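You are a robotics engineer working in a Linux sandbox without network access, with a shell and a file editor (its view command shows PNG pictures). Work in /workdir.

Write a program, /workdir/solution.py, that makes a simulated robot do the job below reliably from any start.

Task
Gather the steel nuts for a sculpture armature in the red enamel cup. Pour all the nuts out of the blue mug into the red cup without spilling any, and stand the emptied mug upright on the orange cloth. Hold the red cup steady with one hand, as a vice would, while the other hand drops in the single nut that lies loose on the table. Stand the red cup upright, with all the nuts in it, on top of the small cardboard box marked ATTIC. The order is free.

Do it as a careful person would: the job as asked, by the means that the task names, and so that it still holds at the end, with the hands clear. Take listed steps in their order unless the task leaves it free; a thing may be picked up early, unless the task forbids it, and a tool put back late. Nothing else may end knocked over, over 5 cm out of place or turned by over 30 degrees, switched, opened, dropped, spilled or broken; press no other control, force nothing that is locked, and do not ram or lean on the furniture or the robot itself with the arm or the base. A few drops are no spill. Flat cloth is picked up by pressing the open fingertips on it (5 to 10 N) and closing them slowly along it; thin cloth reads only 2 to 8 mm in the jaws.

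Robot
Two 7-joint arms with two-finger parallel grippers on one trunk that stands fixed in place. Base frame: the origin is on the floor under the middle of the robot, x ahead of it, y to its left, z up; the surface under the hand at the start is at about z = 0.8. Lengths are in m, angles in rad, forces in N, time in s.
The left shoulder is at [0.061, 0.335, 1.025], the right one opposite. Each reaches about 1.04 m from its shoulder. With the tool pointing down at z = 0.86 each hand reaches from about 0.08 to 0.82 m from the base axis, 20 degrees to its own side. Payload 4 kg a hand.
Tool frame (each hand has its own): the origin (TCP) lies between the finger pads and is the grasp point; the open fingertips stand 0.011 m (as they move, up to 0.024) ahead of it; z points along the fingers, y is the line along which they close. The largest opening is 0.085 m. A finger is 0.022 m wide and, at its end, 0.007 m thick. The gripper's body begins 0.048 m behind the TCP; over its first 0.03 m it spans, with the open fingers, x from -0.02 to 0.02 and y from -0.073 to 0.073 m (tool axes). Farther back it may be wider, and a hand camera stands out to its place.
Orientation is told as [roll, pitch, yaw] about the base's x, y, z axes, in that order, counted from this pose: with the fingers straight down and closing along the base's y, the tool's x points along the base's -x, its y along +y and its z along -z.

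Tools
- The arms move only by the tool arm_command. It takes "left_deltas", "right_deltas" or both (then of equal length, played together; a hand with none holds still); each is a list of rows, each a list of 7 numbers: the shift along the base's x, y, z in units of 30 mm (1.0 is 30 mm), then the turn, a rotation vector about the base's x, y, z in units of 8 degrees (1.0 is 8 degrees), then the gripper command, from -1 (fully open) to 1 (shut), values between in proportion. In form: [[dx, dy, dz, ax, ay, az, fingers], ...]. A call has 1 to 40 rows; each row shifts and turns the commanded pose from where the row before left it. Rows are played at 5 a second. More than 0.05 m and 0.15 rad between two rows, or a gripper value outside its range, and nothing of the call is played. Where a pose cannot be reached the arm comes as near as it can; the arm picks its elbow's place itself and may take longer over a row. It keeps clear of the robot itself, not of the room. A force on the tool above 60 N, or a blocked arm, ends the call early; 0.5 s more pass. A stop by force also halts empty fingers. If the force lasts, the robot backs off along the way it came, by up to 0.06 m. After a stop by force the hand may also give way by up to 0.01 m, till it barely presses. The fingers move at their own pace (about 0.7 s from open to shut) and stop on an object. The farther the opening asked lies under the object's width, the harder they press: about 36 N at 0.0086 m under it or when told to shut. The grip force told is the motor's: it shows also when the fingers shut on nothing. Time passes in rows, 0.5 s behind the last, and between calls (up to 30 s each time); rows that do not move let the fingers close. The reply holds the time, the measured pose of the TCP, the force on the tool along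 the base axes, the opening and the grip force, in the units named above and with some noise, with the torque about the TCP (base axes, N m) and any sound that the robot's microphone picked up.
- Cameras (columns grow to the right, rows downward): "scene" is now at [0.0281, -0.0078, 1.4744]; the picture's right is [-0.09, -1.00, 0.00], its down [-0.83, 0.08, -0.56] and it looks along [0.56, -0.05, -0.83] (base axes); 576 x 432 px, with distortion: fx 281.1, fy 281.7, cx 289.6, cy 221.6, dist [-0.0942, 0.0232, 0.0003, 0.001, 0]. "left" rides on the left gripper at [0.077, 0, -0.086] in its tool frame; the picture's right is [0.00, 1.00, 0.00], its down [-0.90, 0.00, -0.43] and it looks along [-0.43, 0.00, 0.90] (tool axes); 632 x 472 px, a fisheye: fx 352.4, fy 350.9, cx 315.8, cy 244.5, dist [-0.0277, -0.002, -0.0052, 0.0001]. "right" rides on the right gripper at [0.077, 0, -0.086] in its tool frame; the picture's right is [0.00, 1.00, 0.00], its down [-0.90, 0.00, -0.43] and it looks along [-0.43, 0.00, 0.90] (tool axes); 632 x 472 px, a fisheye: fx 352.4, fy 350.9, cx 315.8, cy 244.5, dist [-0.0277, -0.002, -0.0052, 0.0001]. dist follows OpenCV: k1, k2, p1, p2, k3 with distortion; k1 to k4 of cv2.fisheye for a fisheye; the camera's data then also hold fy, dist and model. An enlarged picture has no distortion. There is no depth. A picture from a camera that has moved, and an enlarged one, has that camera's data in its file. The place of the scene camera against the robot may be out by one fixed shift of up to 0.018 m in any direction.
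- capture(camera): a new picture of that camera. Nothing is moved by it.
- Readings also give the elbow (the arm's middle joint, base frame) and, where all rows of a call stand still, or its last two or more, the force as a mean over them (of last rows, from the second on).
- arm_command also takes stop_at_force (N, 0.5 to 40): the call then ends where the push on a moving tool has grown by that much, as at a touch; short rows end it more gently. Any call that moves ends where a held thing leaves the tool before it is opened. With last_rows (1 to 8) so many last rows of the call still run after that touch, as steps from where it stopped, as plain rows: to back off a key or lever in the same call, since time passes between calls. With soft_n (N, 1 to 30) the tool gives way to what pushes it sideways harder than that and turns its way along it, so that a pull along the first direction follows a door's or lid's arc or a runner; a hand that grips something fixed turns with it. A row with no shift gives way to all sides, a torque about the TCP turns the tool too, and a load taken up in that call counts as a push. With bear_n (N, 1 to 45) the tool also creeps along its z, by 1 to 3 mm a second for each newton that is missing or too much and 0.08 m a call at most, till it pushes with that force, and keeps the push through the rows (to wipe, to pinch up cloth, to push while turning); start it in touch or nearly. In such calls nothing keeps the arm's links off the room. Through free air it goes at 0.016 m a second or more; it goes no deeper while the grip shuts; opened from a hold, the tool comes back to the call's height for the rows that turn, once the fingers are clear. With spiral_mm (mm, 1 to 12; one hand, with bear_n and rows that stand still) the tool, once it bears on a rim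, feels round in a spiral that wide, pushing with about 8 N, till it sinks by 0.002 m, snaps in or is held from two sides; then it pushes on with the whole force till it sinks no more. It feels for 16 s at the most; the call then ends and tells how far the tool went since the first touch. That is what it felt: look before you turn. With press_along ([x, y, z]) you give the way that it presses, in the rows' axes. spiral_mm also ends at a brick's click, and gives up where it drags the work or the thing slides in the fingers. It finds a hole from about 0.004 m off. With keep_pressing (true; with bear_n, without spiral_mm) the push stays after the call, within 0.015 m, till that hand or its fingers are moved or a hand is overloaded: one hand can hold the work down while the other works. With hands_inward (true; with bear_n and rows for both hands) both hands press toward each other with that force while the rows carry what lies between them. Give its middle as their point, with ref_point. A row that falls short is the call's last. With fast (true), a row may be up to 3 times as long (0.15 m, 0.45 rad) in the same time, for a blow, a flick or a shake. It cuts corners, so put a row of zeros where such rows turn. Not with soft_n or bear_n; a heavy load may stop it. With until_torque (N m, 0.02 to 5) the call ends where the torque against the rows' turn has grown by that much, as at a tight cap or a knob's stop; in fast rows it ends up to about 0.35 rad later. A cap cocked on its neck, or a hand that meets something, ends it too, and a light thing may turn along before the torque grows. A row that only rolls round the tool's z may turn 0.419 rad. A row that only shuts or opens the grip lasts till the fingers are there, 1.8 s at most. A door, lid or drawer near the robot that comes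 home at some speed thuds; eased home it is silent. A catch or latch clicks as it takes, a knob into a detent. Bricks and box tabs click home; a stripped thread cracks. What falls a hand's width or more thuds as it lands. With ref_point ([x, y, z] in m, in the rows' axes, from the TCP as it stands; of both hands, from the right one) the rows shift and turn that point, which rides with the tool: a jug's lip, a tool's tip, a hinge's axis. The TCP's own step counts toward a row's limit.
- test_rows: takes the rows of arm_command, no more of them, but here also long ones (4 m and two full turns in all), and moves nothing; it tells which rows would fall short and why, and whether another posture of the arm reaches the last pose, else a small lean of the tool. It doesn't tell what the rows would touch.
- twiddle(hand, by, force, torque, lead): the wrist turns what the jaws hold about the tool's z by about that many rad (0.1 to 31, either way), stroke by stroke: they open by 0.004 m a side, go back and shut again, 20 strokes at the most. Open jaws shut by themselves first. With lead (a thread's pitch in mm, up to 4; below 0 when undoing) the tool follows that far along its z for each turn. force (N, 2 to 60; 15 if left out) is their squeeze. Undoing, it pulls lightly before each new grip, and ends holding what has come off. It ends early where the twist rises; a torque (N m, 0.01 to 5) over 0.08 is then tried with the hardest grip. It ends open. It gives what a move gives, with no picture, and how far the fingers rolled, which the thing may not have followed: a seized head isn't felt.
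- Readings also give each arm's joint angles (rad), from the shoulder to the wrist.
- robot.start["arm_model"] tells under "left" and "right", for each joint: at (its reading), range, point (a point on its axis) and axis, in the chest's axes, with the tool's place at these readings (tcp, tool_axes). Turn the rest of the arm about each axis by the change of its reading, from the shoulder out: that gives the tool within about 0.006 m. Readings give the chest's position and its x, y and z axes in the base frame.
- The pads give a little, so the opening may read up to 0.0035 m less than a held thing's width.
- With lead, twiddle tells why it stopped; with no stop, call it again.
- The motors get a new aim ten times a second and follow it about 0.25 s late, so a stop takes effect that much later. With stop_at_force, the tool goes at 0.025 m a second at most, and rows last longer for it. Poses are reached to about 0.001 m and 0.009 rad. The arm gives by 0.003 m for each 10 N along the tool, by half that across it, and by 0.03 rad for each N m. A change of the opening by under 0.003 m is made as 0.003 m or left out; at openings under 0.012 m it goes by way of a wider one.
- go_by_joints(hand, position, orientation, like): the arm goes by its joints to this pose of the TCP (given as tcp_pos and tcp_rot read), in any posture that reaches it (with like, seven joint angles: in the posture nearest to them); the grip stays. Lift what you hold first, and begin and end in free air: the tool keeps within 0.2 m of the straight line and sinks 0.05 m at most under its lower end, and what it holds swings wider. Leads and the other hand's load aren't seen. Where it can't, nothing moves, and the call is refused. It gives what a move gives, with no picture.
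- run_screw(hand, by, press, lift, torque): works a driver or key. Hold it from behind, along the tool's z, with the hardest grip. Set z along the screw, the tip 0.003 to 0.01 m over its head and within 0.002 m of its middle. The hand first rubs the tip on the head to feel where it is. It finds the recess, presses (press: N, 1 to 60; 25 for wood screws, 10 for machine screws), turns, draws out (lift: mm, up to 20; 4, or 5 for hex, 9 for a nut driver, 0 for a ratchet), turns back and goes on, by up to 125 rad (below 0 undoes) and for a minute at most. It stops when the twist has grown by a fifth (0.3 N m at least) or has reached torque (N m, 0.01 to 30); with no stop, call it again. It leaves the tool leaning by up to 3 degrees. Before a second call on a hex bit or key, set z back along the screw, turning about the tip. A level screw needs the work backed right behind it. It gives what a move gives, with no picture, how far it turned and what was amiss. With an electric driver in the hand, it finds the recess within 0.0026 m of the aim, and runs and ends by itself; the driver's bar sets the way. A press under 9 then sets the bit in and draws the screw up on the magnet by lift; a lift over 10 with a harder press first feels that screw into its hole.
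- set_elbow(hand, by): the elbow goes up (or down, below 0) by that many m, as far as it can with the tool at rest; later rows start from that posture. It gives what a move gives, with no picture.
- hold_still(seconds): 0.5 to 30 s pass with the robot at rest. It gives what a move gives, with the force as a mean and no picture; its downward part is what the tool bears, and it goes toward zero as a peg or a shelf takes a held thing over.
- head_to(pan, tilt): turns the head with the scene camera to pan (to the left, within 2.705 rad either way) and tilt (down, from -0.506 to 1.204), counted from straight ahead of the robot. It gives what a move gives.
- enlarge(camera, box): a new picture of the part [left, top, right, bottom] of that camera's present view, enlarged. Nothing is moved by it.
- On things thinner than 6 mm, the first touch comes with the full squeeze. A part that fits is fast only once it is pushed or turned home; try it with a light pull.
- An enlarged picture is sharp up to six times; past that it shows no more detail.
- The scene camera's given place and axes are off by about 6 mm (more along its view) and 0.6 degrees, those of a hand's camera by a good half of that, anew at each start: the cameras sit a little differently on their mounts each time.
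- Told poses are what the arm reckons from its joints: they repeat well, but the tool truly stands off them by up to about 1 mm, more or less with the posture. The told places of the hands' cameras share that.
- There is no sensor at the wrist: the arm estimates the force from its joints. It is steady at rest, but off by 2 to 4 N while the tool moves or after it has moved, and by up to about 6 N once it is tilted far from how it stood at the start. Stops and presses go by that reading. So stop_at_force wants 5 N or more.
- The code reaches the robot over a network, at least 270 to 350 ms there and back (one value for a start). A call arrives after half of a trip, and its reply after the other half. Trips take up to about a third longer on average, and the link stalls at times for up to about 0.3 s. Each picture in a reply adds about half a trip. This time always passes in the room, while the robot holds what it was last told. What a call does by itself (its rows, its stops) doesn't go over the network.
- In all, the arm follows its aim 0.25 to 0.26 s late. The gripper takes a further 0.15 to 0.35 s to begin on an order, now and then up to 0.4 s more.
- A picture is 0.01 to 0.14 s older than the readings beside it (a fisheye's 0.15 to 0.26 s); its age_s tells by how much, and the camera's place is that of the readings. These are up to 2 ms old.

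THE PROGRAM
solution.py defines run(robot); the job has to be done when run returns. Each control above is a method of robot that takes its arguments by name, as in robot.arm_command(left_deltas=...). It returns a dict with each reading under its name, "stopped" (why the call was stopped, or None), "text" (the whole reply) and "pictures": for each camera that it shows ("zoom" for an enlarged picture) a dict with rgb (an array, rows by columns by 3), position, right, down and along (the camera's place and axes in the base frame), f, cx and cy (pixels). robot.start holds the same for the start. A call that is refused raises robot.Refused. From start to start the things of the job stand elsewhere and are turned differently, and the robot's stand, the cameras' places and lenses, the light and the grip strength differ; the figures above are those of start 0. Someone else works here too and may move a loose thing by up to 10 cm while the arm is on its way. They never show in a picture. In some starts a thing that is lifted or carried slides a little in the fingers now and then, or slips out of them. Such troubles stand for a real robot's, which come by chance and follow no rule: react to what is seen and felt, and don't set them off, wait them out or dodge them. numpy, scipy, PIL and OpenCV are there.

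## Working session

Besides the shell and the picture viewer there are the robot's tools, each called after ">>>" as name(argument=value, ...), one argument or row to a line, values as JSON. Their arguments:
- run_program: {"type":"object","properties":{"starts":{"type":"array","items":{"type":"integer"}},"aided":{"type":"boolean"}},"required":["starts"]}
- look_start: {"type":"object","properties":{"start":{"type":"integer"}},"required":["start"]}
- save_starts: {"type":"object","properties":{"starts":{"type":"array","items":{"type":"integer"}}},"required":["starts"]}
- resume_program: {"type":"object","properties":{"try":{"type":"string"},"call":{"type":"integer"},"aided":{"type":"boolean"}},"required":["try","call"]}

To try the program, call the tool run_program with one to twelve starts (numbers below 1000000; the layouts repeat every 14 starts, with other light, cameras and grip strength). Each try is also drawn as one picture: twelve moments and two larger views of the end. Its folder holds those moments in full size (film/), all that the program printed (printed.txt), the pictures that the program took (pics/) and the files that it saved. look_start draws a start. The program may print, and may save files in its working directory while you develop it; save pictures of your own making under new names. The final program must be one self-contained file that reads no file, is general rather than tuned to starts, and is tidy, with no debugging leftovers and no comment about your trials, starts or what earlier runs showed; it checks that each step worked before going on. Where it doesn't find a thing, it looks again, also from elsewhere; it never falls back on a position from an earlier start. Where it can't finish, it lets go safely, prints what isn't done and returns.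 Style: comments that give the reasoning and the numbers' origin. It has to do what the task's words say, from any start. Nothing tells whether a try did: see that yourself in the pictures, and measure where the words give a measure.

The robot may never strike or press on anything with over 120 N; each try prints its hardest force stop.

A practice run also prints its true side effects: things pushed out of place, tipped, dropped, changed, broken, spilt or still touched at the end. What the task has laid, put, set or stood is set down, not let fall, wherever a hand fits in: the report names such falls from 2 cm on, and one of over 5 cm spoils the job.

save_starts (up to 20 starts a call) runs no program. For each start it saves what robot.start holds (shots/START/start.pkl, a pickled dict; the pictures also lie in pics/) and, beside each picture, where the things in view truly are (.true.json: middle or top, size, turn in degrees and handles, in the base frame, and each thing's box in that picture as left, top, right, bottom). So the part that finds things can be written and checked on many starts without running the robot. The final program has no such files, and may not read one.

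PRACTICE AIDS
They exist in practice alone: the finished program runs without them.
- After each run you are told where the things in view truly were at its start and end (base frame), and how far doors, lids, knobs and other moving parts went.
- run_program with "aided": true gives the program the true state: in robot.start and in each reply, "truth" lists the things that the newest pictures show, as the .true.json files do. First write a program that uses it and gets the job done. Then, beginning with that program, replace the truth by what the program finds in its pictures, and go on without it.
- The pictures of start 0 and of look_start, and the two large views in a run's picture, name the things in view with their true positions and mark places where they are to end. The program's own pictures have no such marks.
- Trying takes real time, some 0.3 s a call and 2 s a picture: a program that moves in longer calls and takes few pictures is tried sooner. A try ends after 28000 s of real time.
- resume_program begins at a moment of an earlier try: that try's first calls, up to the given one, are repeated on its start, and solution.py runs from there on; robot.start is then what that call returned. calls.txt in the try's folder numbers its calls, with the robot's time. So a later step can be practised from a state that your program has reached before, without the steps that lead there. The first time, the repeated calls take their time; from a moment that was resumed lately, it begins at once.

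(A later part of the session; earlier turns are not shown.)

>>> run_program(
  starts=[28,29,30,31,32,33,34,35,36,37,38,39],
  aided=true,
)

```text
start 28: the program ran to its end; ended at 333 s after 165 calls; force stops 0; side effects: none; picture: runs/008_start28/film.png
truly, at the start (base frame, m): mug middle [0.385, -0.032, 0.847], turned 90.0 degrees; enamel mug middle [0.352, 0.095, 0.84], turned -1.0 degrees; steel nut middle [0.385, -0.036, 0.811], turned 90.0 degrees; steel nut middle [0.385, -0.064, 0.811], turned 90.0 degrees; duster middle [0.627, -0.098, 0.801], its own corners [[0.722, -0.185, 0.801], [0.715, -0.008, 0.801], [0.538, -0.013, 0.801], [0.544, -0.19, 0.801]], 100% lying open; steel nut middle [0.48, -0.06, 0.804], turned -118.0 degrees; stored box middle [0.733, 0.099, 0.85], turned 179.0 degrees; stuffed envelope middle [0.405, -0.25, 0.812], turned -90.0 degrees; stuffed envelope middle [0.405, -0.25, 0.804], turned -90.0 degrees; cash box key middle [0.535, -0.35, 0.901], turned 90.0 degrees; moisture meter switch middle [0.405, 0.293, 0.833], slid to 0.0 (shut 0.0, open 0.022); cash box lid middle [0.588, -0.35, 0.878], turned to -0.0 degrees (shut 0.0, open 100.0); moisture meter middle [0.424, 0.252, 0.812], turned -70.0 degrees
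truly, at the end (base frame, m): mug middle [0.646, -0.091, 0.848], turned 25.0 degrees; enamel mug middle [0.739, 0.114, 0.94], turned 63.0 degrees; duster middle [0.627, -0.098, 0.801], its own corners [[0.722, -0.185, 0.801], [0.715, -0.008, 0.801], [0.538, -0.013, 0.801], [0.544, -0.19, 0.801]], 100% lying open; stored box middle [0.733, 0.099, 0.85], turned 179.0 degrees; cash box key middle [0.535, -0.35, 0.901], turned 90.0 degrees; cash box lid middle [0.588, -0.35, 0.878], turned to -0.0 degrees (shut 0.0, open 100.0); moisture meter switch middle [0.405, 0.293, 0.833], slid to 0.0 (shut 0.0, open 0.022); cash box middle [0.59, -0.35, 0.83], turned -90.0 degrees; moisture meter middle [0.424, 0.252, 0.812], turned -70.0 degrees; stuffed envelope middle [0.405, -0.25, 0.812], turned -90.0 degrees; stored box middle [0.685, 0.4, 0.85], turned -90.0 degrees; stuffed envelope middle [0.405, -0.25, 0.804], turned -90.0 degrees
truly, parts that move: moisture meter switch slides from 0 (shut) to 22 (open) mm: 0 at the start, 0 to 0 on the way, 0 at the end; cash box lid turns from 0 (shut) to 100 (open) degrees: -0 at the start, -0 to -0 on the way, -0 at the end; cash box lock turns from 0 (shut) to 90 (open) degrees: -0 at the start, -0 to -0 on the way, -0 at the end
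Setback: the right hand did not get there: stopped in row 7 (right hand): the held thing left the tool; the commanded pose is now the measured one
All steps are done.

start 29: the program ran to its end; ended at 344 s after 166 calls; force stops 0; side effects: none; picture: runs/008_start29/film.png
truly, at the start (base frame, m): mug middle [0.43, 0.028, 0.847], turned 90.0 degrees; enamel mug middle [0.43, 0.195, 0.84], turned 90.0 degrees; steel nut middle [0.43, 0.024, 0.811], turned 90.0 degrees; duster middle [0.727, -0.148, 0.801], its own corners [[0.822, -0.235, 0.801], [0.815, -0.058, 0.801], [0.638, -0.064, 0.801], [0.644, -0.24, 0.801]], 100% lying open; steel nut middle [0.679, 0.027, 0.804], turned -81.0 degrees; stored box middle [0.849, 0.132, 0.85], turned 94.0 degrees; stuffed envelope middle [0.45, -0.19, 0.812], turned -90.0 degrees; stuffed envelope middle [0.45, -0.19, 0.804], turned -90.0 degrees; moisture meter switch middle [0.45, 0.353, 0.833], slid to 0.0 (shut 0.0, open 0.022)
truly, at the end (base frame, m): mug middle [0.755, -0.146, 0.848], turned 0.0 degrees; enamel mug middle [0.854, 0.132, 0.94], turned 41.0 degrees; duster middle [0.727, -0.148, 0.801], its own corners [[0.822, -0.235, 0.801], [0.815, -0.058, 0.801], [0.638, -0.064, 0.801], [0.644, -0.24, 0.801]], 100% lying open; stored box middle [0.849, 0.132, 0.85], turned 94.0 degrees; cash box key middle [0.635, -0.4, 0.901], turned 90.0 degrees; moisture meter switch middle [0.45, 0.353, 0.833], slid to 0.0 (shut 0.0, open 0.022); cash box lock middle [0.635, -0.4, 0.877], turned to -0.0 degrees (shut 0.0, open 90.0); moisture meter middle [0.469, 0.312, 0.812], turned -70.0 degrees; cash box lid middle [0.688, -0.4, 0.878], turned to -0.0 degrees (shut 0.0, open 100.0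); stuffed envelope middle [0.45, -0.19, 0.812], turned -90.0 degrees; cash box middle [0.69, -0.4, 0.83], turned -90.0 degrees; stored box middle [0.73, 0.46, 0.85], turned -90.0 degrees; stuffed envelope middle [0.45, -0.19, 0.804], turned -90.0 degrees
truly, parts that move: moisture meter switch slides from 0 (shut) to 22 (open) mm: 0 at the start, 0 to 0 on the way, 0 at the end; cash box lid turns from 0 (shut) to 100 (open) degrees: -0 at the start, -0 to -0 on the way, -0 at the end; cash box lock turns from 0 (shut) to 90 (open) degrees: -0 at the start, -0 to -0 on the way, -0 at the end
Setback: the nut is out of sight
Setback: the nut is out of sight
Setback: the nut is out of sight
All steps are done.

start 30: the program ran to its end; ended at 267 s after 138 calls; force stops 0; side effects: none; picture: runs/008_start30/film.png
truly, at the start (base frame, m): mug middle [0.413, -0.082, 0.847], turned 90.0 degrees; enamel mug middle [0.279, 0.045, 0.84], turned -71.0 degrees; steel nut middle [0.413, -0.086, 0.811], turned 90.0 degrees; steel nut middle [0.413, -0.114, 0.811], turned 90.0 degrees; duster middle [0.627, -0.148, 0.801], its own corners [[0.722, -0.235, 0.801], [0.715, -0.058, 0.801], [0.538, -0.064, 0.801], [0.544, -0.24, 0.801]], 100% lying open; steel nut middle [0.324, -0.076, 0.804], turned -20.0 degrees; stored box middle [0.721, 0.053, 0.85], turned 169.0 degrees; cash box key middle [0.535, -0.4, 0.901], turned 90.0 degrees; moisture meter switch middle [0.433, 0.243, 0.833], slid to 0.0 (shut 0.0, open 0.022); stuffed envelope middle [0.433, -0.3, 0.812], turned -90.0 degrees; stuffed envelope middle [0.433, -0.3, 0.804], turned -90.0 degrees; cash box lock middle [0.535, -0.4, 0.877], turned to -0.0 degrees (shut 0.0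, open 90.0); moisture meter middle [0.452, 0.202, 0.812], turned -70.0 degrees; cash box lid middle [0.588, -0.4, 0.878], turned to -0.0 degrees (shut 0.0, open 100.0); cash box middle [0.59, -0.4, 0.83], turned -90.0 degrees
truly, at the end (base frame, m): mug middle [0.655, -0.152, 0.848], turned 11.0 degrees; enamel mug middle [0.745, 0.051, 0.94], turned 3.0 degrees; duster middle [0.627, -0.148, 0.801], its own corners [[0.722, -0.235, 0.801], [0.715, -0.058, 0.801], [0.538, -0.064, 0.801], [0.544, -0.24, 0.801]], 100% lying open; stored box middle [0.721, 0.053, 0.85], turned 169.0 degrees; cash box key middle [0.535, -0.4, 0.901], turned 90.0 degrees; cash box lid middle [0.588, -0.4, 0.878], turned to -0.0 degrees (shut 0.0, open 100.0); stuffed envelope middle [0.433, -0.3, 0.812], turned -90.0 degrees; cash box middle [0.59, -0.4, 0.83], turned -90.0 degrees; moisture meter switch middle [0.433, 0.243, 0.833], slid to 0.0 (shut 0.0, open 0.022); stuffed envelope middle [0.433, -0.3, 0.804], turned -90.0 degrees; moisture meter middle [0.452, 0.202, 0.812], turned -70.0 degrees; stored box middle [0.713, 0.35, 0.85], turned -90.0 degrees
truly, parts that move: moisture meter switch slides from 0 (shut) to 22 (open) mm: 0 at the start, 0 to 0 on the way, 0 at the end; cash box lock turns from 0 (shut) to 90 (open) degrees: -0 at the start, -0 to -0 on the way, -0 at the end; cash box lid turns from 0 (shut) to 100 (open) degrees: -0 at the start, -0 to -0 on the way, -0 at the end
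All steps are done.

start 31: the program ran to its end; ended at 249 s after 138 calls; force stops 0; side effects: none; picture: runs/008_start31/film.png
truly, at the start (base frame, m): mug middle [0.451, -0.082, 0.847], turned 90.0 degrees; enamel mug middle [0.532, 0.057, 0.84], turned 1.0 degrees; steel nut middle [0.451, -0.086, 0.811], turned 90.0 degrees; steel nut middle [0.451, -0.114, 0.811], turned 90.0 degrees; duster middle [0.677, -0.148, 0.801], its own corners [[0.772, -0.235, 0.801], [0.765, -0.058, 0.801], [0.588, -0.063, 0.801], [0.594, -0.24, 0.801]], 100% lying open; steel nut middle [0.577, -0.034, 0.804], turned -50.0 degrees; stored box middle [0.718, 0.101, 0.85], turned 82.0 degrees; moisture meter switch middle [0.471, 0.243, 0.833], slid to 0.0 (shut 0.0, open 0.022); moisture meter middle [0.49, 0.202, 0.812], turned -70.0 degrees; stuffed envelope middle [0.471, -0.3, 0.812], turned -90.0 degrees; stuffed envelope middle [0.471, -0.3, 0.804], turned -90.0 degrees; cash box key middle [0.585, -0.4, 0.901], turned 90.0 degrees; cash box lock middle [0.585, -0.4, 0.877], turned to -0.0 degrees (shut 0.0, open 90.0); cash box lid middle [0.638, -0.4, 0.878], turned to -0.0 degrees (shut 0.0, open 100.0)
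truly, at the end (base frame, m): mug middle [0.696, -0.142, 0.848], turned 30.0 degrees; enamel mug middle [0.73, 0.12, 0.94], turned 26.0 degrees; duster middle [0.677, -0.148, 0.801], its own corners [[0.772, -0.235, 0.801], [0.765, -0.058, 0.801], [0.588, -0.063, 0.801], [0.594, -0.24, 0.801]], 100% lying open; stored box middle [0.718, 0.101, 0.85], turned 82.0 degrees; cash box key middle [0.585, -0.4, 0.901], turned 90.0 degrees; cash box lock middle [0.585, -0.4, 0.877], turned to -0.0 degrees (shut 0.0, open 90.0); cash box lid middle [0.638, -0.4, 0.878], turned to -0.0 degrees (shut 0.0, open 100.0); stuffed envelope middle [0.471, -0.3, 0.812], turned -90.0 degrees; moisture meter switch middle [0.471, 0.243, 0.833], slid to 0.0 (shut 0.0, open 0.022); stuffed envelope middle [0.471, -0.3, 0.804], turned -90.0 degrees; cash box middle [0.64, -0.4, 0.83], turned -90.0 degrees; moisture meter middle [0.49, 0.202, 0.812], turned -70.0 degrees; stored box middle [0.751, 0.35, 0.85], turned -90.0 degrees
truly, parts that move: moisture meter switch slides from 0 (shut) to 22 (open) mm: 0 at the start, 0 to 0 on the way, 0 at the end; cash box lock turns from 0 (shut) to 90 (open) degrees: -0 at the start, -0 to -0 on the way, -0 at the end; cash box lid turns from 0 (shut) to 100 (open) degrees: -0 at the start, -0 to -0 on the way, -0 at the end
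All steps are done.

start 32: the program ran to its end; ended at 275 s after 138 calls; force stops 0; side effects: none; picture: runs/008_start32/film.png
truly, at the start (base frame, m): mug middle [0.328, 0.018, 0.847], turned 90.0 degrees; enamel mug middle [0.328, 0.185, 0.84], turned 90.0 degrees; steel nut middle [0.328, 0.014, 0.811], turned 90.0 degrees; steel nut middle [0.328, -0.014, 0.811], turned 90.0 degrees; duster middle [0.677, -0.048, 0.801], its own corners [[0.772, -0.135, 0.801], [0.765, 0.042, 0.801], [0.588, 0.036, 0.801], [0.594, -0.14, 0.801]], 100% lying open; steel nut middle [0.55, -0.029, 0.804], turned 137.0 degrees; stored box middle [0.571, 0.183, 0.85], turned -59.0 degrees; moisture meter switch middle [0.348, 0.343, 0.833], slid to 0.0 (shut 0.0, open 0.022); moisture meter middle [0.367, 0.302, 0.812], turned -70.0 degrees
truly, at the end (base frame, m): mug middle [0.709, -0.07, 0.848], turned -17.0 degrees; enamel mug middle [0.584, 0.213, 0.94], turned 59.0 degrees; steel nut middle [0.599, 0.182, 0.914], turned 52.0 degrees; duster middle [0.677, -0.048, 0.801], its own corners [[0.772, -0.135, 0.801], [0.765, 0.042, 0.801], [0.588, 0.036, 0.801], [0.594, -0.14, 0.801]], 100% lying open; stored box middle [0.573, 0.184, 0.85], turned -58.0 degrees; cash box key middle [0.585, -0.3, 0.901], turned 90.0 degrees; cash box lock middle [0.585, -0.3, 0.877], turned to -0.0 degrees (shut 0.0, open 90.0); moisture meter switch middle [0.348, 0.343, 0.833], slid to 0.0 (shut 0.0, open 0.022); stored box middle [0.628, 0.45, 0.85], turned -90.0 degrees; cash box lid middle [0.638, -0.3, 0.878], turned to -0.0 degrees (shut 0.0, open 100.0); moisture meter middle [0.367, 0.302, 0.812], turned -70.0 degrees; cash box middle [0.64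, -0.3, 0.83], turned -90.0 degrees; stuffed envelope middle [0.348, -0.2, 0.812], turned -90.0 degrees; stuffed envelope middle [0.348, -0.2, 0.804], turned -90.0 degrees
truly, parts that move: moisture meter switch slides from 0 (shut) to 22 (open) mm: 0 at the start, 0 to 0 on the way, 0 at the end; cash box lid turns from 0 (shut) to 100 (open) degrees: -0 at the start, -0 to -0 on the way, -0 at the end; cash box lock turns from 0 (shut) to 90 (open) degrees: -0 at the start, -0 to -0 on the way, -0 at the end
All steps are done.

start 33: the program ran to its end; ended at 371 s after 178 calls; force stops 0; side effects: none; picture: runs/008_start33/film.png
truly, at the start (base frame, m): mug middle [0.443, -0.082, 0.847], turned 90.0 degrees; enamel mug middle [0.366, 0.115, 0.84], turned 110.0 degrees; steel nut middle [0.443, -0.086, 0.811], turned 90.0 degrees; steel nut middle [0.443, -0.114, 0.811], turned 90.0 degrees; duster middle [0.677, -0.148, 0.801], its own corners [[0.772, -0.235, 0.801], [0.765, -0.058, 0.801], [0.588, -0.063, 0.801], [0.594, -0.24, 0.801]], 100% lying open; steel nut middle [0.526, 0.022, 0.804], turned 116.0 degrees; stored box middle [0.802, 0.114, 0.85], turned -92.0 degrees; stuffed envelope middle [0.463, -0.3, 0.812], turned -90.0 degrees; stuffed envelope middle [0.463, -0.3, 0.804], turned -90.0 degrees; cash box key middle [0.585, -0.4, 0.901], turned 90.0 degrees; moisture meter switch middle [0.463, 0.243, 0.833], slid to 0.0 (shut 0.0, open 0.022); cash box lid middle [0.638, -0.4, 0.878], turned to -0.0 degrees (shut 0.0, open 100.0); moisture meter middle [0.482, 0.202, 0.812], turned -70.0 degrees
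truly, at the end (base frame, m): mug middle [0.701, -0.14, 0.848], turned 15.0 degrees; enamel mug middle [0.791, 0.125, 0.94], turned -175.0 degrees; duster middle [0.677, -0.148, 0.801], its own corners [[0.772, -0.235, 0.801], [0.765, -0.058, 0.801], [0.588, -0.063, 0.801], [0.594, -0.24, 0.801]], 100% lying open; stored box middle [0.802, 0.114, 0.85], turned -92.0 degrees; cash box key middle [0.585, -0.4, 0.901], turned 90.0 degrees; cash box lock middle [0.585, -0.4, 0.877], turned to -0.0 degrees (shut 0.0, open 90.0); cash box lid middle [0.638, -0.4, 0.878], turned to -0.0 degrees (shut 0.0, open 100.0); stuffed envelope middle [0.463, -0.3, 0.812], turned -90.0 degrees; moisture meter switch middle [0.463, 0.243, 0.833], slid to 0.0 (shut 0.0, open 0.022); stuffed envelope middle [0.463, -0.3, 0.804], turned -90.0 degrees; cash box middle [0.64, -0.4, 0.83], turned -90.0 degrees; moisture meter middle [0.482, 0.202, 0.812], turned -70.0 degrees; stored box middle [0.743, 0.35, 0.85], turned -90.0 degrees
truly, parts that move: moisture meter switch slides from 0 (shut) to 22 (open) mm: 0 at the start, 0 to 0 on the way, 0 at the end; cash box lid turns from 0 (shut) to 100 (open) degrees: -0 at the start, -0 to -0 on the way, -0 at the end; cash box lock turns from 0 (shut) to 90 (open) degrees: -0 at the start, -0 to -0 on the way, -0 at the end
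Setback: the place for the red cup is out of sight
Setback: the place for the red cup is out of sight
All steps are done.

start 34: the program ran to its end; ended at 346 s after 179 calls; force stops 0; side effects: none; picture: runs/008_start34/film.png
truly, at the start (base frame, m): mug middle [0.395, -0.032, 0.847], turned 90.0 degrees; enamel mug middle [0.442, 0.119, 0.84], turned -4.0 degrees; steel nut middle [0.395, -0.036, 0.811], turned 90.0 degrees; steel nut middle [0.395, -0.064, 0.811], turned 90.0 degrees; duster middle [0.627, -0.098, 0.801], its own corners [[0.722, -0.185, 0.801], [0.715, -0.008, 0.801], [0.538, -0.013, 0.801], [0.544, -0.19, 0.801]], 100% lying open; steel nut middle [0.531, 0.038, 0.804], turned -18.0 degrees; stored box middle [0.728, 0.141, 0.85], turned -111.0 degrees; stuffed envelope middle [0.415, -0.25, 0.812], turned -90.0 degrees; stuffed envelope middle [0.415, -0.25, 0.804], turned -90.0 degrees; cash box key middle [0.535, -0.35, 0.901], turned 90.0 degrees; moisture meter switch middle [0.415, 0.293, 0.833], slid to 0.0 (shut 0.0, open 0.022); cash box lid middle [0.588, -0.35, 0.878], turned to -0.0 degrees (shut 0.0, open 100.0); moisture meter middle [0.434, 0.252, 0.812], turned -70.0 degrees
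truly, at the end (base frame, m): mug middle [0.675, -0.12, 0.848], turned -37.0 degrees; enamel mug middle [0.739, 0.158, 0.94], turned 37.0 degrees; duster middle [0.626, -0.098, 0.801], its own corners [[0.72, -0.185, 0.801], [0.715, -0.009, 0.801], [0.537, -0.013, 0.801], [0.542, -0.19, 0.801]], 100% lying open; stored box middle [0.728, 0.141, 0.85], turned -111.0 degrees; cash box key middle [0.535, -0.35, 0.901], turned 90.0 degrees; cash box lid middle [0.588, -0.35, 0.878], turned to -0.0 degrees (shut 0.0, open 100.0); moisture meter switch middle [0.415, 0.293, 0.833], slid to 0.0 (shut 0.0, open 0.022); cash box middle [0.59, -0.35, 0.83], turned -90.0 degrees; moisture meter middle [0.434, 0.252, 0.812], turned -70.0 degrees; stuffed envelope middle [0.415, -0.25, 0.812], turned -90.0 degrees; stuffed envelope middle [0.415, -0.25, 0.804], turned -90.0 degrees; stored box middle [0.695, 0.4, 0.85], turned -90.0 degrees
truly, parts that move: moisture meter switch slides from 0 (shut) to 22 (open) mm: 0 at the start, 0 to 0 on the way, 0 at the end; cash box lid turns from 0 (shut) to 100 (open) degrees: -0 at the start, -0 to -0 on the way, -0 at the end; cash box lock turns from 0 (shut) to 90 (open) degrees: -0 at the start, -0 to -0 on the way, -0 at the end
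Not done: pour all the nuts out of the mug

start 35: the program ran to its end; ended at 780 s after 363 calls; force stops 0; side effects: none; picture: runs/008_start35/film.png
truly, at the start (base frame, m): mug middle [0.43, -0.032, 0.847], turned 90.0 degrees; enamel mug middle [0.574, 0.079, 0.84], turned 71.0 degrees; steel nut middle [0.43, -0.036, 0.811], turned 90.0 degrees; steel nut middle [0.43, -0.064, 0.811], turned 90.0 degrees; duster middle [0.677, -0.098, 0.801], its own corners [[0.772, -0.185, 0.801], [0.765, -0.008, 0.801], [0.588, -0.013, 0.801], [0.594, -0.19, 0.801]], 100% lying open; steel nut middle [0.323, -0.035, 0.804], turned -163.0 degrees; stored box middle [0.76, 0.148, 0.85], turned -79.0 degrees; stuffed envelope middle [0.45, -0.25, 0.812], turned -90.0 degrees; cash box key middle [0.585, -0.35, 0.901], turned 90.0 degrees; stuffed envelope middle [0.45, -0.25, 0.804], turned -90.0 degrees; cash box lock middle [0.585, -0.35, 0.877], turned to -0.0 degrees (shut 0.0, open 90.0); cash box lid middle [0.638, -0.35, 0.878], turned to -0.0 degrees (shut 0.0, open 100.0); moisture meter switch middle [0.45, 0.293, 0.833], slid to 0.0 (shut 0.0, open 0.022); moisture meter middle [0.469, 0.252, 0.812], turned -70.0 degrees; cash box middle [0.64, -0.35, 0.83], turned -90.0 degrees
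truly, at the end (base frame, m): mug middle [0.689, -0.096, 0.848], turned -4.0 degrees; enamel mug middle [0.589, 0.09, 0.84], turned 69.0 degrees; duster middle [0.678, -0.097, 0.801], its own corners [[0.772, -0.185, 0.801], [0.766, -0.008, 0.801], [0.589, -0.013, 0.801], [0.595, -0.19, 0.801]], 100% lying open; stored box middle [0.76, 0.148, 0.85], turned -79.0 degrees; cash box key middle [0.585, -0.35, 0.901], turned 90.0 degrees; cash box lock middle [0.585, -0.35, 0.877], turned to -0.0 degrees (shut 0.0, open 90.0); cash box lid middle [0.638, -0.35, 0.878], turned to -0.0 degrees (shut 0.0, open 100.0); stuffed envelope middle [0.45, -0.25, 0.812], turned -90.0 degrees; stuffed envelope middle [0.45, -0.25, 0.804], turned -90.0 degrees; moisture meter middle [0.469, 0.252, 0.812], turned -70.0 degrees; cash box middle [0.64, -0.35, 0.83], turned -90.0 degrees; moisture meter switch middle [0.45, 0.293, 0.833], slid to 0.0 (shut 0.0, open 0.022); stored box middle [0.73, 0.4, 0.85], turned -90.0 degrees
truly, parts that move: cash box lock turns from 0 (shut) to 90 (open) degrees: -0 at the start, -0 to -0 on the way, -0 at the end; cash box lid turns from 0 (shut) to 100 (open) degrees: -0 at the start, -0 to -0 on the way, -0 at the end; moisture meter switch slides from 0 (shut) to 22 (open) mm: 0 at the start, 0 to 0 on the way, 0 at the end
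Setback: the place for the red cup is out of sight
Setback: the place for the red cup is out of sight
Setback: the place for the red cup is out of sight
Setback: the place for the red cup is out of sight
Setback: the place for the red cup is out of sight
Setback: the place for the red cup is out of sight
Setback: the place for the red cup is out of sight
Setback: the place for the red cup is out of sight
Setback: the place for the red cup is out of sight
Setback: the place for the red cup is out of sight
Setback: the place for the red cup is out of sight
Setback: the place for the red cup is out of sight
Not done: stand the cup on the ATTIC box

start 36: the program ran to its end; ended at 312 s after 151 calls; force stops 0; side effects: none; picture: runs/008_start36/film.png
truly, at the start (base frame, m): mug middle [0.428, -0.032, 0.847], turned 90.0 degrees; enamel mug middle [0.318, 0.052, 0.84], turned 95.0 degrees; steel nut middle [0.428, -0.036, 0.811], turned 90.0 degrees; steel nut middle [0.428, -0.064, 0.811], turned 90.0 degrees; duster middle [0.677, -0.098, 0.801], its own corners [[0.772, -0.185, 0.801], [0.765, -0.008, 0.801], [0.588, -0.014, 0.801], [0.594, -0.19, 0.801]], 100% lying open; steel nut middle [0.601, 0.103, 0.804], turned -170.0 degrees; stored box middle [0.728, 0.14, 0.85], turned -90.0 degrees; moisture meter switch middle [0.448, 0.293, 0.833], slid to 0.0 (shut 0.0, open 0.022); stuffed envelope middle [0.448, -0.25, 0.812], turned -90.0 degrees; moisture meter middle [0.467, 0.252, 0.812], turned -70.0 degrees; stuffed envelope middle [0.448, -0.25, 0.804], turned -90.0 degrees; cash box key middle [0.585, -0.35, 0.901], turned 90.0 degrees
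truly, at the end (base frame, m): mug middle [0.7, -0.112, 0.848], turned -15.0 degrees; enamel mug middle [0.721, 0.155, 0.94], turned 175.0 degrees; duster middle [0.677, -0.098, 0.801], its own corners [[0.772, -0.185, 0.801], [0.765, -0.008, 0.801], [0.588, -0.013, 0.801], [0.594, -0.19, 0.801]], 100% lying open; stored box middle [0.728, 0.14, 0.85], turned -90.0 degrees; cash box key middle [0.585, -0.35, 0.901], turned 90.0 degrees; cash box lock middle [0.585, -0.35, 0.877], turned to -0.0 degrees (shut 0.0, open 90.0); moisture meter switch middle [0.448, 0.293, 0.833], slid to 0.0 (shut 0.0, open 0.022); cash box lid middle [0.638, -0.35, 0.878], turned to -0.0 degrees (shut 0.0, open 100.0); moisture meter middle [0.467, 0.252, 0.812], turned -70.0 degrees; stuffed envelope middle [0.448, -0.25, 0.812], turned -90.0 degrees; stuffed envelope middle [0.448, -0.25, 0.804], turned -90.0 degrees; cash box middle [0.64, -0.35, 0.83], turned -90.0 degrees; stored box middle [0.728, 0.4, 0.85], turned -90.0 degrees
truly, parts that move: moisture meter switch slides from 0 (shut) to 22 (open) mm: 0 at the start, 0 to 0 on the way, 0 at the end; cash box lid turns from 0 (shut) to 100 (open) degrees: -0 at the start, -0 to -0 on the way, -0 at the end; cash box lock turns from 0 (shut) to 90 (open) degrees: -0 at the start, -0 to -0 on the way, -0 at the end
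Setback: the nut is not where it was
All steps are done.

start 37: the program ran to its end; ended at 288 s after 138 calls; force stops 0; side effects: none; picture: runs/008_start37/film.png
truly, at the start (base frame, m): mug middle [0.457, -0.032, 0.847], turned 90.0 degrees; enamel mug middle [0.353, 0.176, 0.84], turned -28.0 degrees; steel nut middle [0.457, -0.036, 0.811], turned 90.0 degrees; steel nut middle [0.457, -0.064, 0.811], turned 90.0 degrees; duster middle [0.677, -0.098, 0.801], its own corners [[0.772, -0.185, 0.801], [0.765, -0.008, 0.801], [0.588, -0.014, 0.801], [0.594, -0.19, 0.801]], 100% lying open; steel nut middle [0.594, 0.01, 0.804], turned -35.0 degrees; stored box middle [0.774, 0.127, 0.85], turned 88.0 degrees; stuffed envelope middle [0.477, -0.25, 0.812], turned -90.0 degrees; stuffed envelope middle [0.477, -0.25, 0.804], turned -90.0 degrees; cash box key middle [0.585, -0.35, 0.901], turned 90.0 degrees; moisture meter switch middle [0.477, 0.293, 0.833], slid to 0.0 (shut 0.0, open 0.022); moisture meter middle [0.496, 0.252, 0.812], turned -70.0 degrees
truly, at the end (base frame, m): mug middle [0.704, -0.106, 0.848], turned 0.0 degrees; enamel mug middle [0.793, 0.147, 0.94], turned 34.0 degrees; duster middle [0.677, -0.098, 0.801], its own corners [[0.772, -0.185, 0.801], [0.765, -0.008, 0.801], [0.588, -0.014, 0.801], [0.594, -0.191, 0.801]], 100% lying open; stored box middle [0.774, 0.127, 0.85], turned 88.0 degrees; cash box key middle [0.585, -0.35, 0.901], turned 90.0 degrees; cash box lock middle [0.585, -0.35, 0.877], turned to -0.0 degrees (shut 0.0, open 90.0); cash box lid middle [0.638, -0.35, 0.878], turned to -0.0 degrees (shut 0.0, open 100.0); moisture meter switch middle [0.477, 0.293, 0.833], slid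 to 0.0 (shut 0.0, open 0.022); moisture meter middle [0.496, 0.252, 0.812], turned -70.0 degrees; stuffed envelope middle [0.477, -0.25, 0.812], turned -90.0 degrees; stuffed envelope middle [0.477, -0.25, 0.804], turned -90.0 degrees; cash box middle [0.64, -0.35, 0.83], turned -90.0 degrees; stored box middle [0.757, 0.4, 0.85], turned -90.0 degrees
truly, parts that move: moisture meter switch slides from 0 (shut) to 22 (open) mm: 0 at the start, 0 to 0 on the way, 0 at the end; cash box lid turns from 0 (shut) to 100 (open) degrees: -0 at the start, -0 to -0 on the way, -0 at the end; cash box lock turns from 0 (shut) to 90 (open) degrees: -0 at the start, -0 to -0 on the way, -0 at the end
All steps are done.

start 38: the program ran to its end; ended at 281 s after 138 calls; force stops 0; side effects: none; picture: runs/008_start38/film.png
truly, at the start (base frame, m): mug middle [0.322, -0.032, 0.847], turned 90.0 degrees; enamel mug middle [0.322, 0.135, 0.84], turned 90.0 degrees; steel nut middle [0.322, -0.036, 0.811], turned 90.0 degrees; steel nut middle [0.322, -0.064, 0.811], turned 90.0 degrees; duster middle [0.677, -0.098, 0.801], its own corners [[0.772, -0.185, 0.801], [0.765, -0.008, 0.801], [0.588, -0.014, 0.801], [0.594, -0.19, 0.801]], 100% lying open; steel nut middle [0.537, -0.091, 0.804], turned 131.0 degrees; stored box middle [0.681, 0.121, 0.85], turned -77.0 degrees; moisture meter switch middle [0.342, 0.293, 0.833], slid to 0.0 (shut 0.0, open 0.022); moisture meter middle [0.361, 0.252, 0.812], turned -70.0 degrees; stuffed envelope middle [0.342, -0.25, 0.812], turned -90.0 degrees; stored box middle [0.622, 0.4, 0.85], turned -90.0 degrees; stuffed envelope middle [0.342, -0.25, 0.804], turned -90.0 degrees; cash box key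 middle [0.585, -0.35, 0.901], turned 90.0 degrees
truly, at the end (base frame, m): mug middle [0.694, -0.114, 0.848], turned -14.0 degrees; enamel mug middle [0.671, 0.134, 0.94], turned 161.0 degrees; duster middle [0.677, -0.098, 0.801], its own corners [[0.772, -0.185, 0.801], [0.765, -0.008, 0.801], [0.588, -0.014, 0.801], [0.594, -0.19, 0.801]], 100% lying open; stored box middle [0.681, 0.121, 0.85], turned -77.0 degrees; cash box key middle [0.585, -0.35, 0.901], turned 90.0 degrees; cash box lock middle [0.585, -0.35, 0.877], turned to -0.0 degrees (shut 0.0, open 90.0); cash box lid middle [0.638, -0.35, 0.878], turned to -0.0 degrees (shut 0.0, open 100.0); stored box middle [0.622, 0.4, 0.85], turned -90.0 degrees; moisture meter switch middle [0.342, 0.293, 0.833], slid to 0.0 (shut 0.0, open 0.022); moisture meter middle [0.361, 0.252, 0.812], turned -70.0 degrees; cash box middle [0.64, -0.35, 0.83], turned -90.0 degrees; stuffed envelope middle [0.342, -0.25, 0.812], turned -90.0 degrees; stuffed envelope middle [0.342, -0.25, 0.804], turned -90.0 degrees
truly, parts that move: moisture meter switch slides from 0 (shut) to 22 (open) mm: 0 at the start, 0 to 0 on the way, 0 at the end; cash box lid turns from 0 (shut) to 100 (open) degrees: -0 at the start, -0 to -0 on the way, -0 at the end; cash box lock turns from 0 (shut) to 90 (open) degrees: -0 at the start, -0 to -0 on the way, -0 at the end
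All steps are done.

start 39: the program ran to its end; ended at 326 s after 165 calls; force stops 0; side effects: none; picture: runs/008_start39/film.png
truly, at the start (base frame, m): mug middle [0.401, -0.032, 0.847], turned 90.0 degrees; enamel mug middle [0.456, 0.093, 0.84], turned -11.0 degrees; steel nut middle [0.401, -0.036, 0.811], turned 90.0 degrees; steel nut middle [0.401, -0.064, 0.811], turned 90.0 degrees; duster middle [0.727, -0.098, 0.801], its own corners [[0.822, -0.185, 0.801], [0.815, -0.008, 0.801], [0.638, -0.013, 0.801], [0.644, -0.19, 0.801]], 100% lying open; steel nut middle [0.566, 0.082, 0.804], turned -123.0 degrees; stored box middle [0.769, 0.155, 0.85], turned 100.0 degrees; stuffed envelope middle [0.421, -0.25, 0.812], turned -90.0 degrees; stuffed envelope middle [0.421, -0.25, 0.804], turned -90.0 degrees; cash box key middle [0.635, -0.35, 0.901], turned 90.0 degrees; moisture meter switch middle [0.421, 0.293, 0.833], slid to 0.0 (shut 0.0, open 0.022); cash box lid middle [0.688, -0.35, 0.878], turned to -0.0 degrees (shut 0.0, open 100.0); moisture meter middle [0.44, 0.252, 0.812], turned -70.0 degrees
truly, at the end (base frame, m): mug middle [0.755, -0.097, 0.848], turned 10.0 degrees; enamel mug middle [0.783, 0.169, 0.94], turned 45.0 degrees; duster middle [0.727, -0.098, 0.801], its own corners [[0.822, -0.185, 0.801], [0.815, -0.008, 0.801], [0.638, -0.013, 0.801], [0.644, -0.19, 0.801]], 100% lying open; stored box middle [0.769, 0.155, 0.85], turned 100.0 degrees; cash box key middle [0.635, -0.35, 0.901], turned 90.0 degrees; cash box lock middle [0.635, -0.35, 0.877], turned to -0.0 degrees (shut 0.0, open 90.0); moisture meter switch middle [0.421, 0.293, 0.833], slid to 0.0 (shut 0.0, open 0.022);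 moisture meter middle [0.44, 0.252, 0.812], turned -70.0 degrees; cash box lid middle [0.688, -0.35, 0.878], turned to -0.0 degrees (shut 0.0, open 100.0); stuffed envelope middle [0.421, -0.25, 0.812], turned -90.0 degrees; stuffed envelope middle [0.421, -0.25, 0.804], turned -90.0 degrees; stored box middle [0.701, 0.4, 0.85], turned -90.0 degrees; cash box middle [0.69, -0.35, 0.83], turned -90.0 degrees
truly, parts that move: moisture meter switch slides from 0 (shut) to 22 (open) mm: 0 at the start, 0 to 0 on the way, 0 at the end; cash box lid turns from 0 (shut) to 100 (open) degrees: -0 at the start, -0 to -0 on the way, -0 at the end; cash box lock turns from 0 (shut) to 90 (open) degrees: -0 at the start, -0 to -0 on the way, -0 at the end
Setback: the right hand did not get there: stopped in row 9 (right hand): the held thing left the tool; the commanded pose is now the measured one
All steps are done.
```

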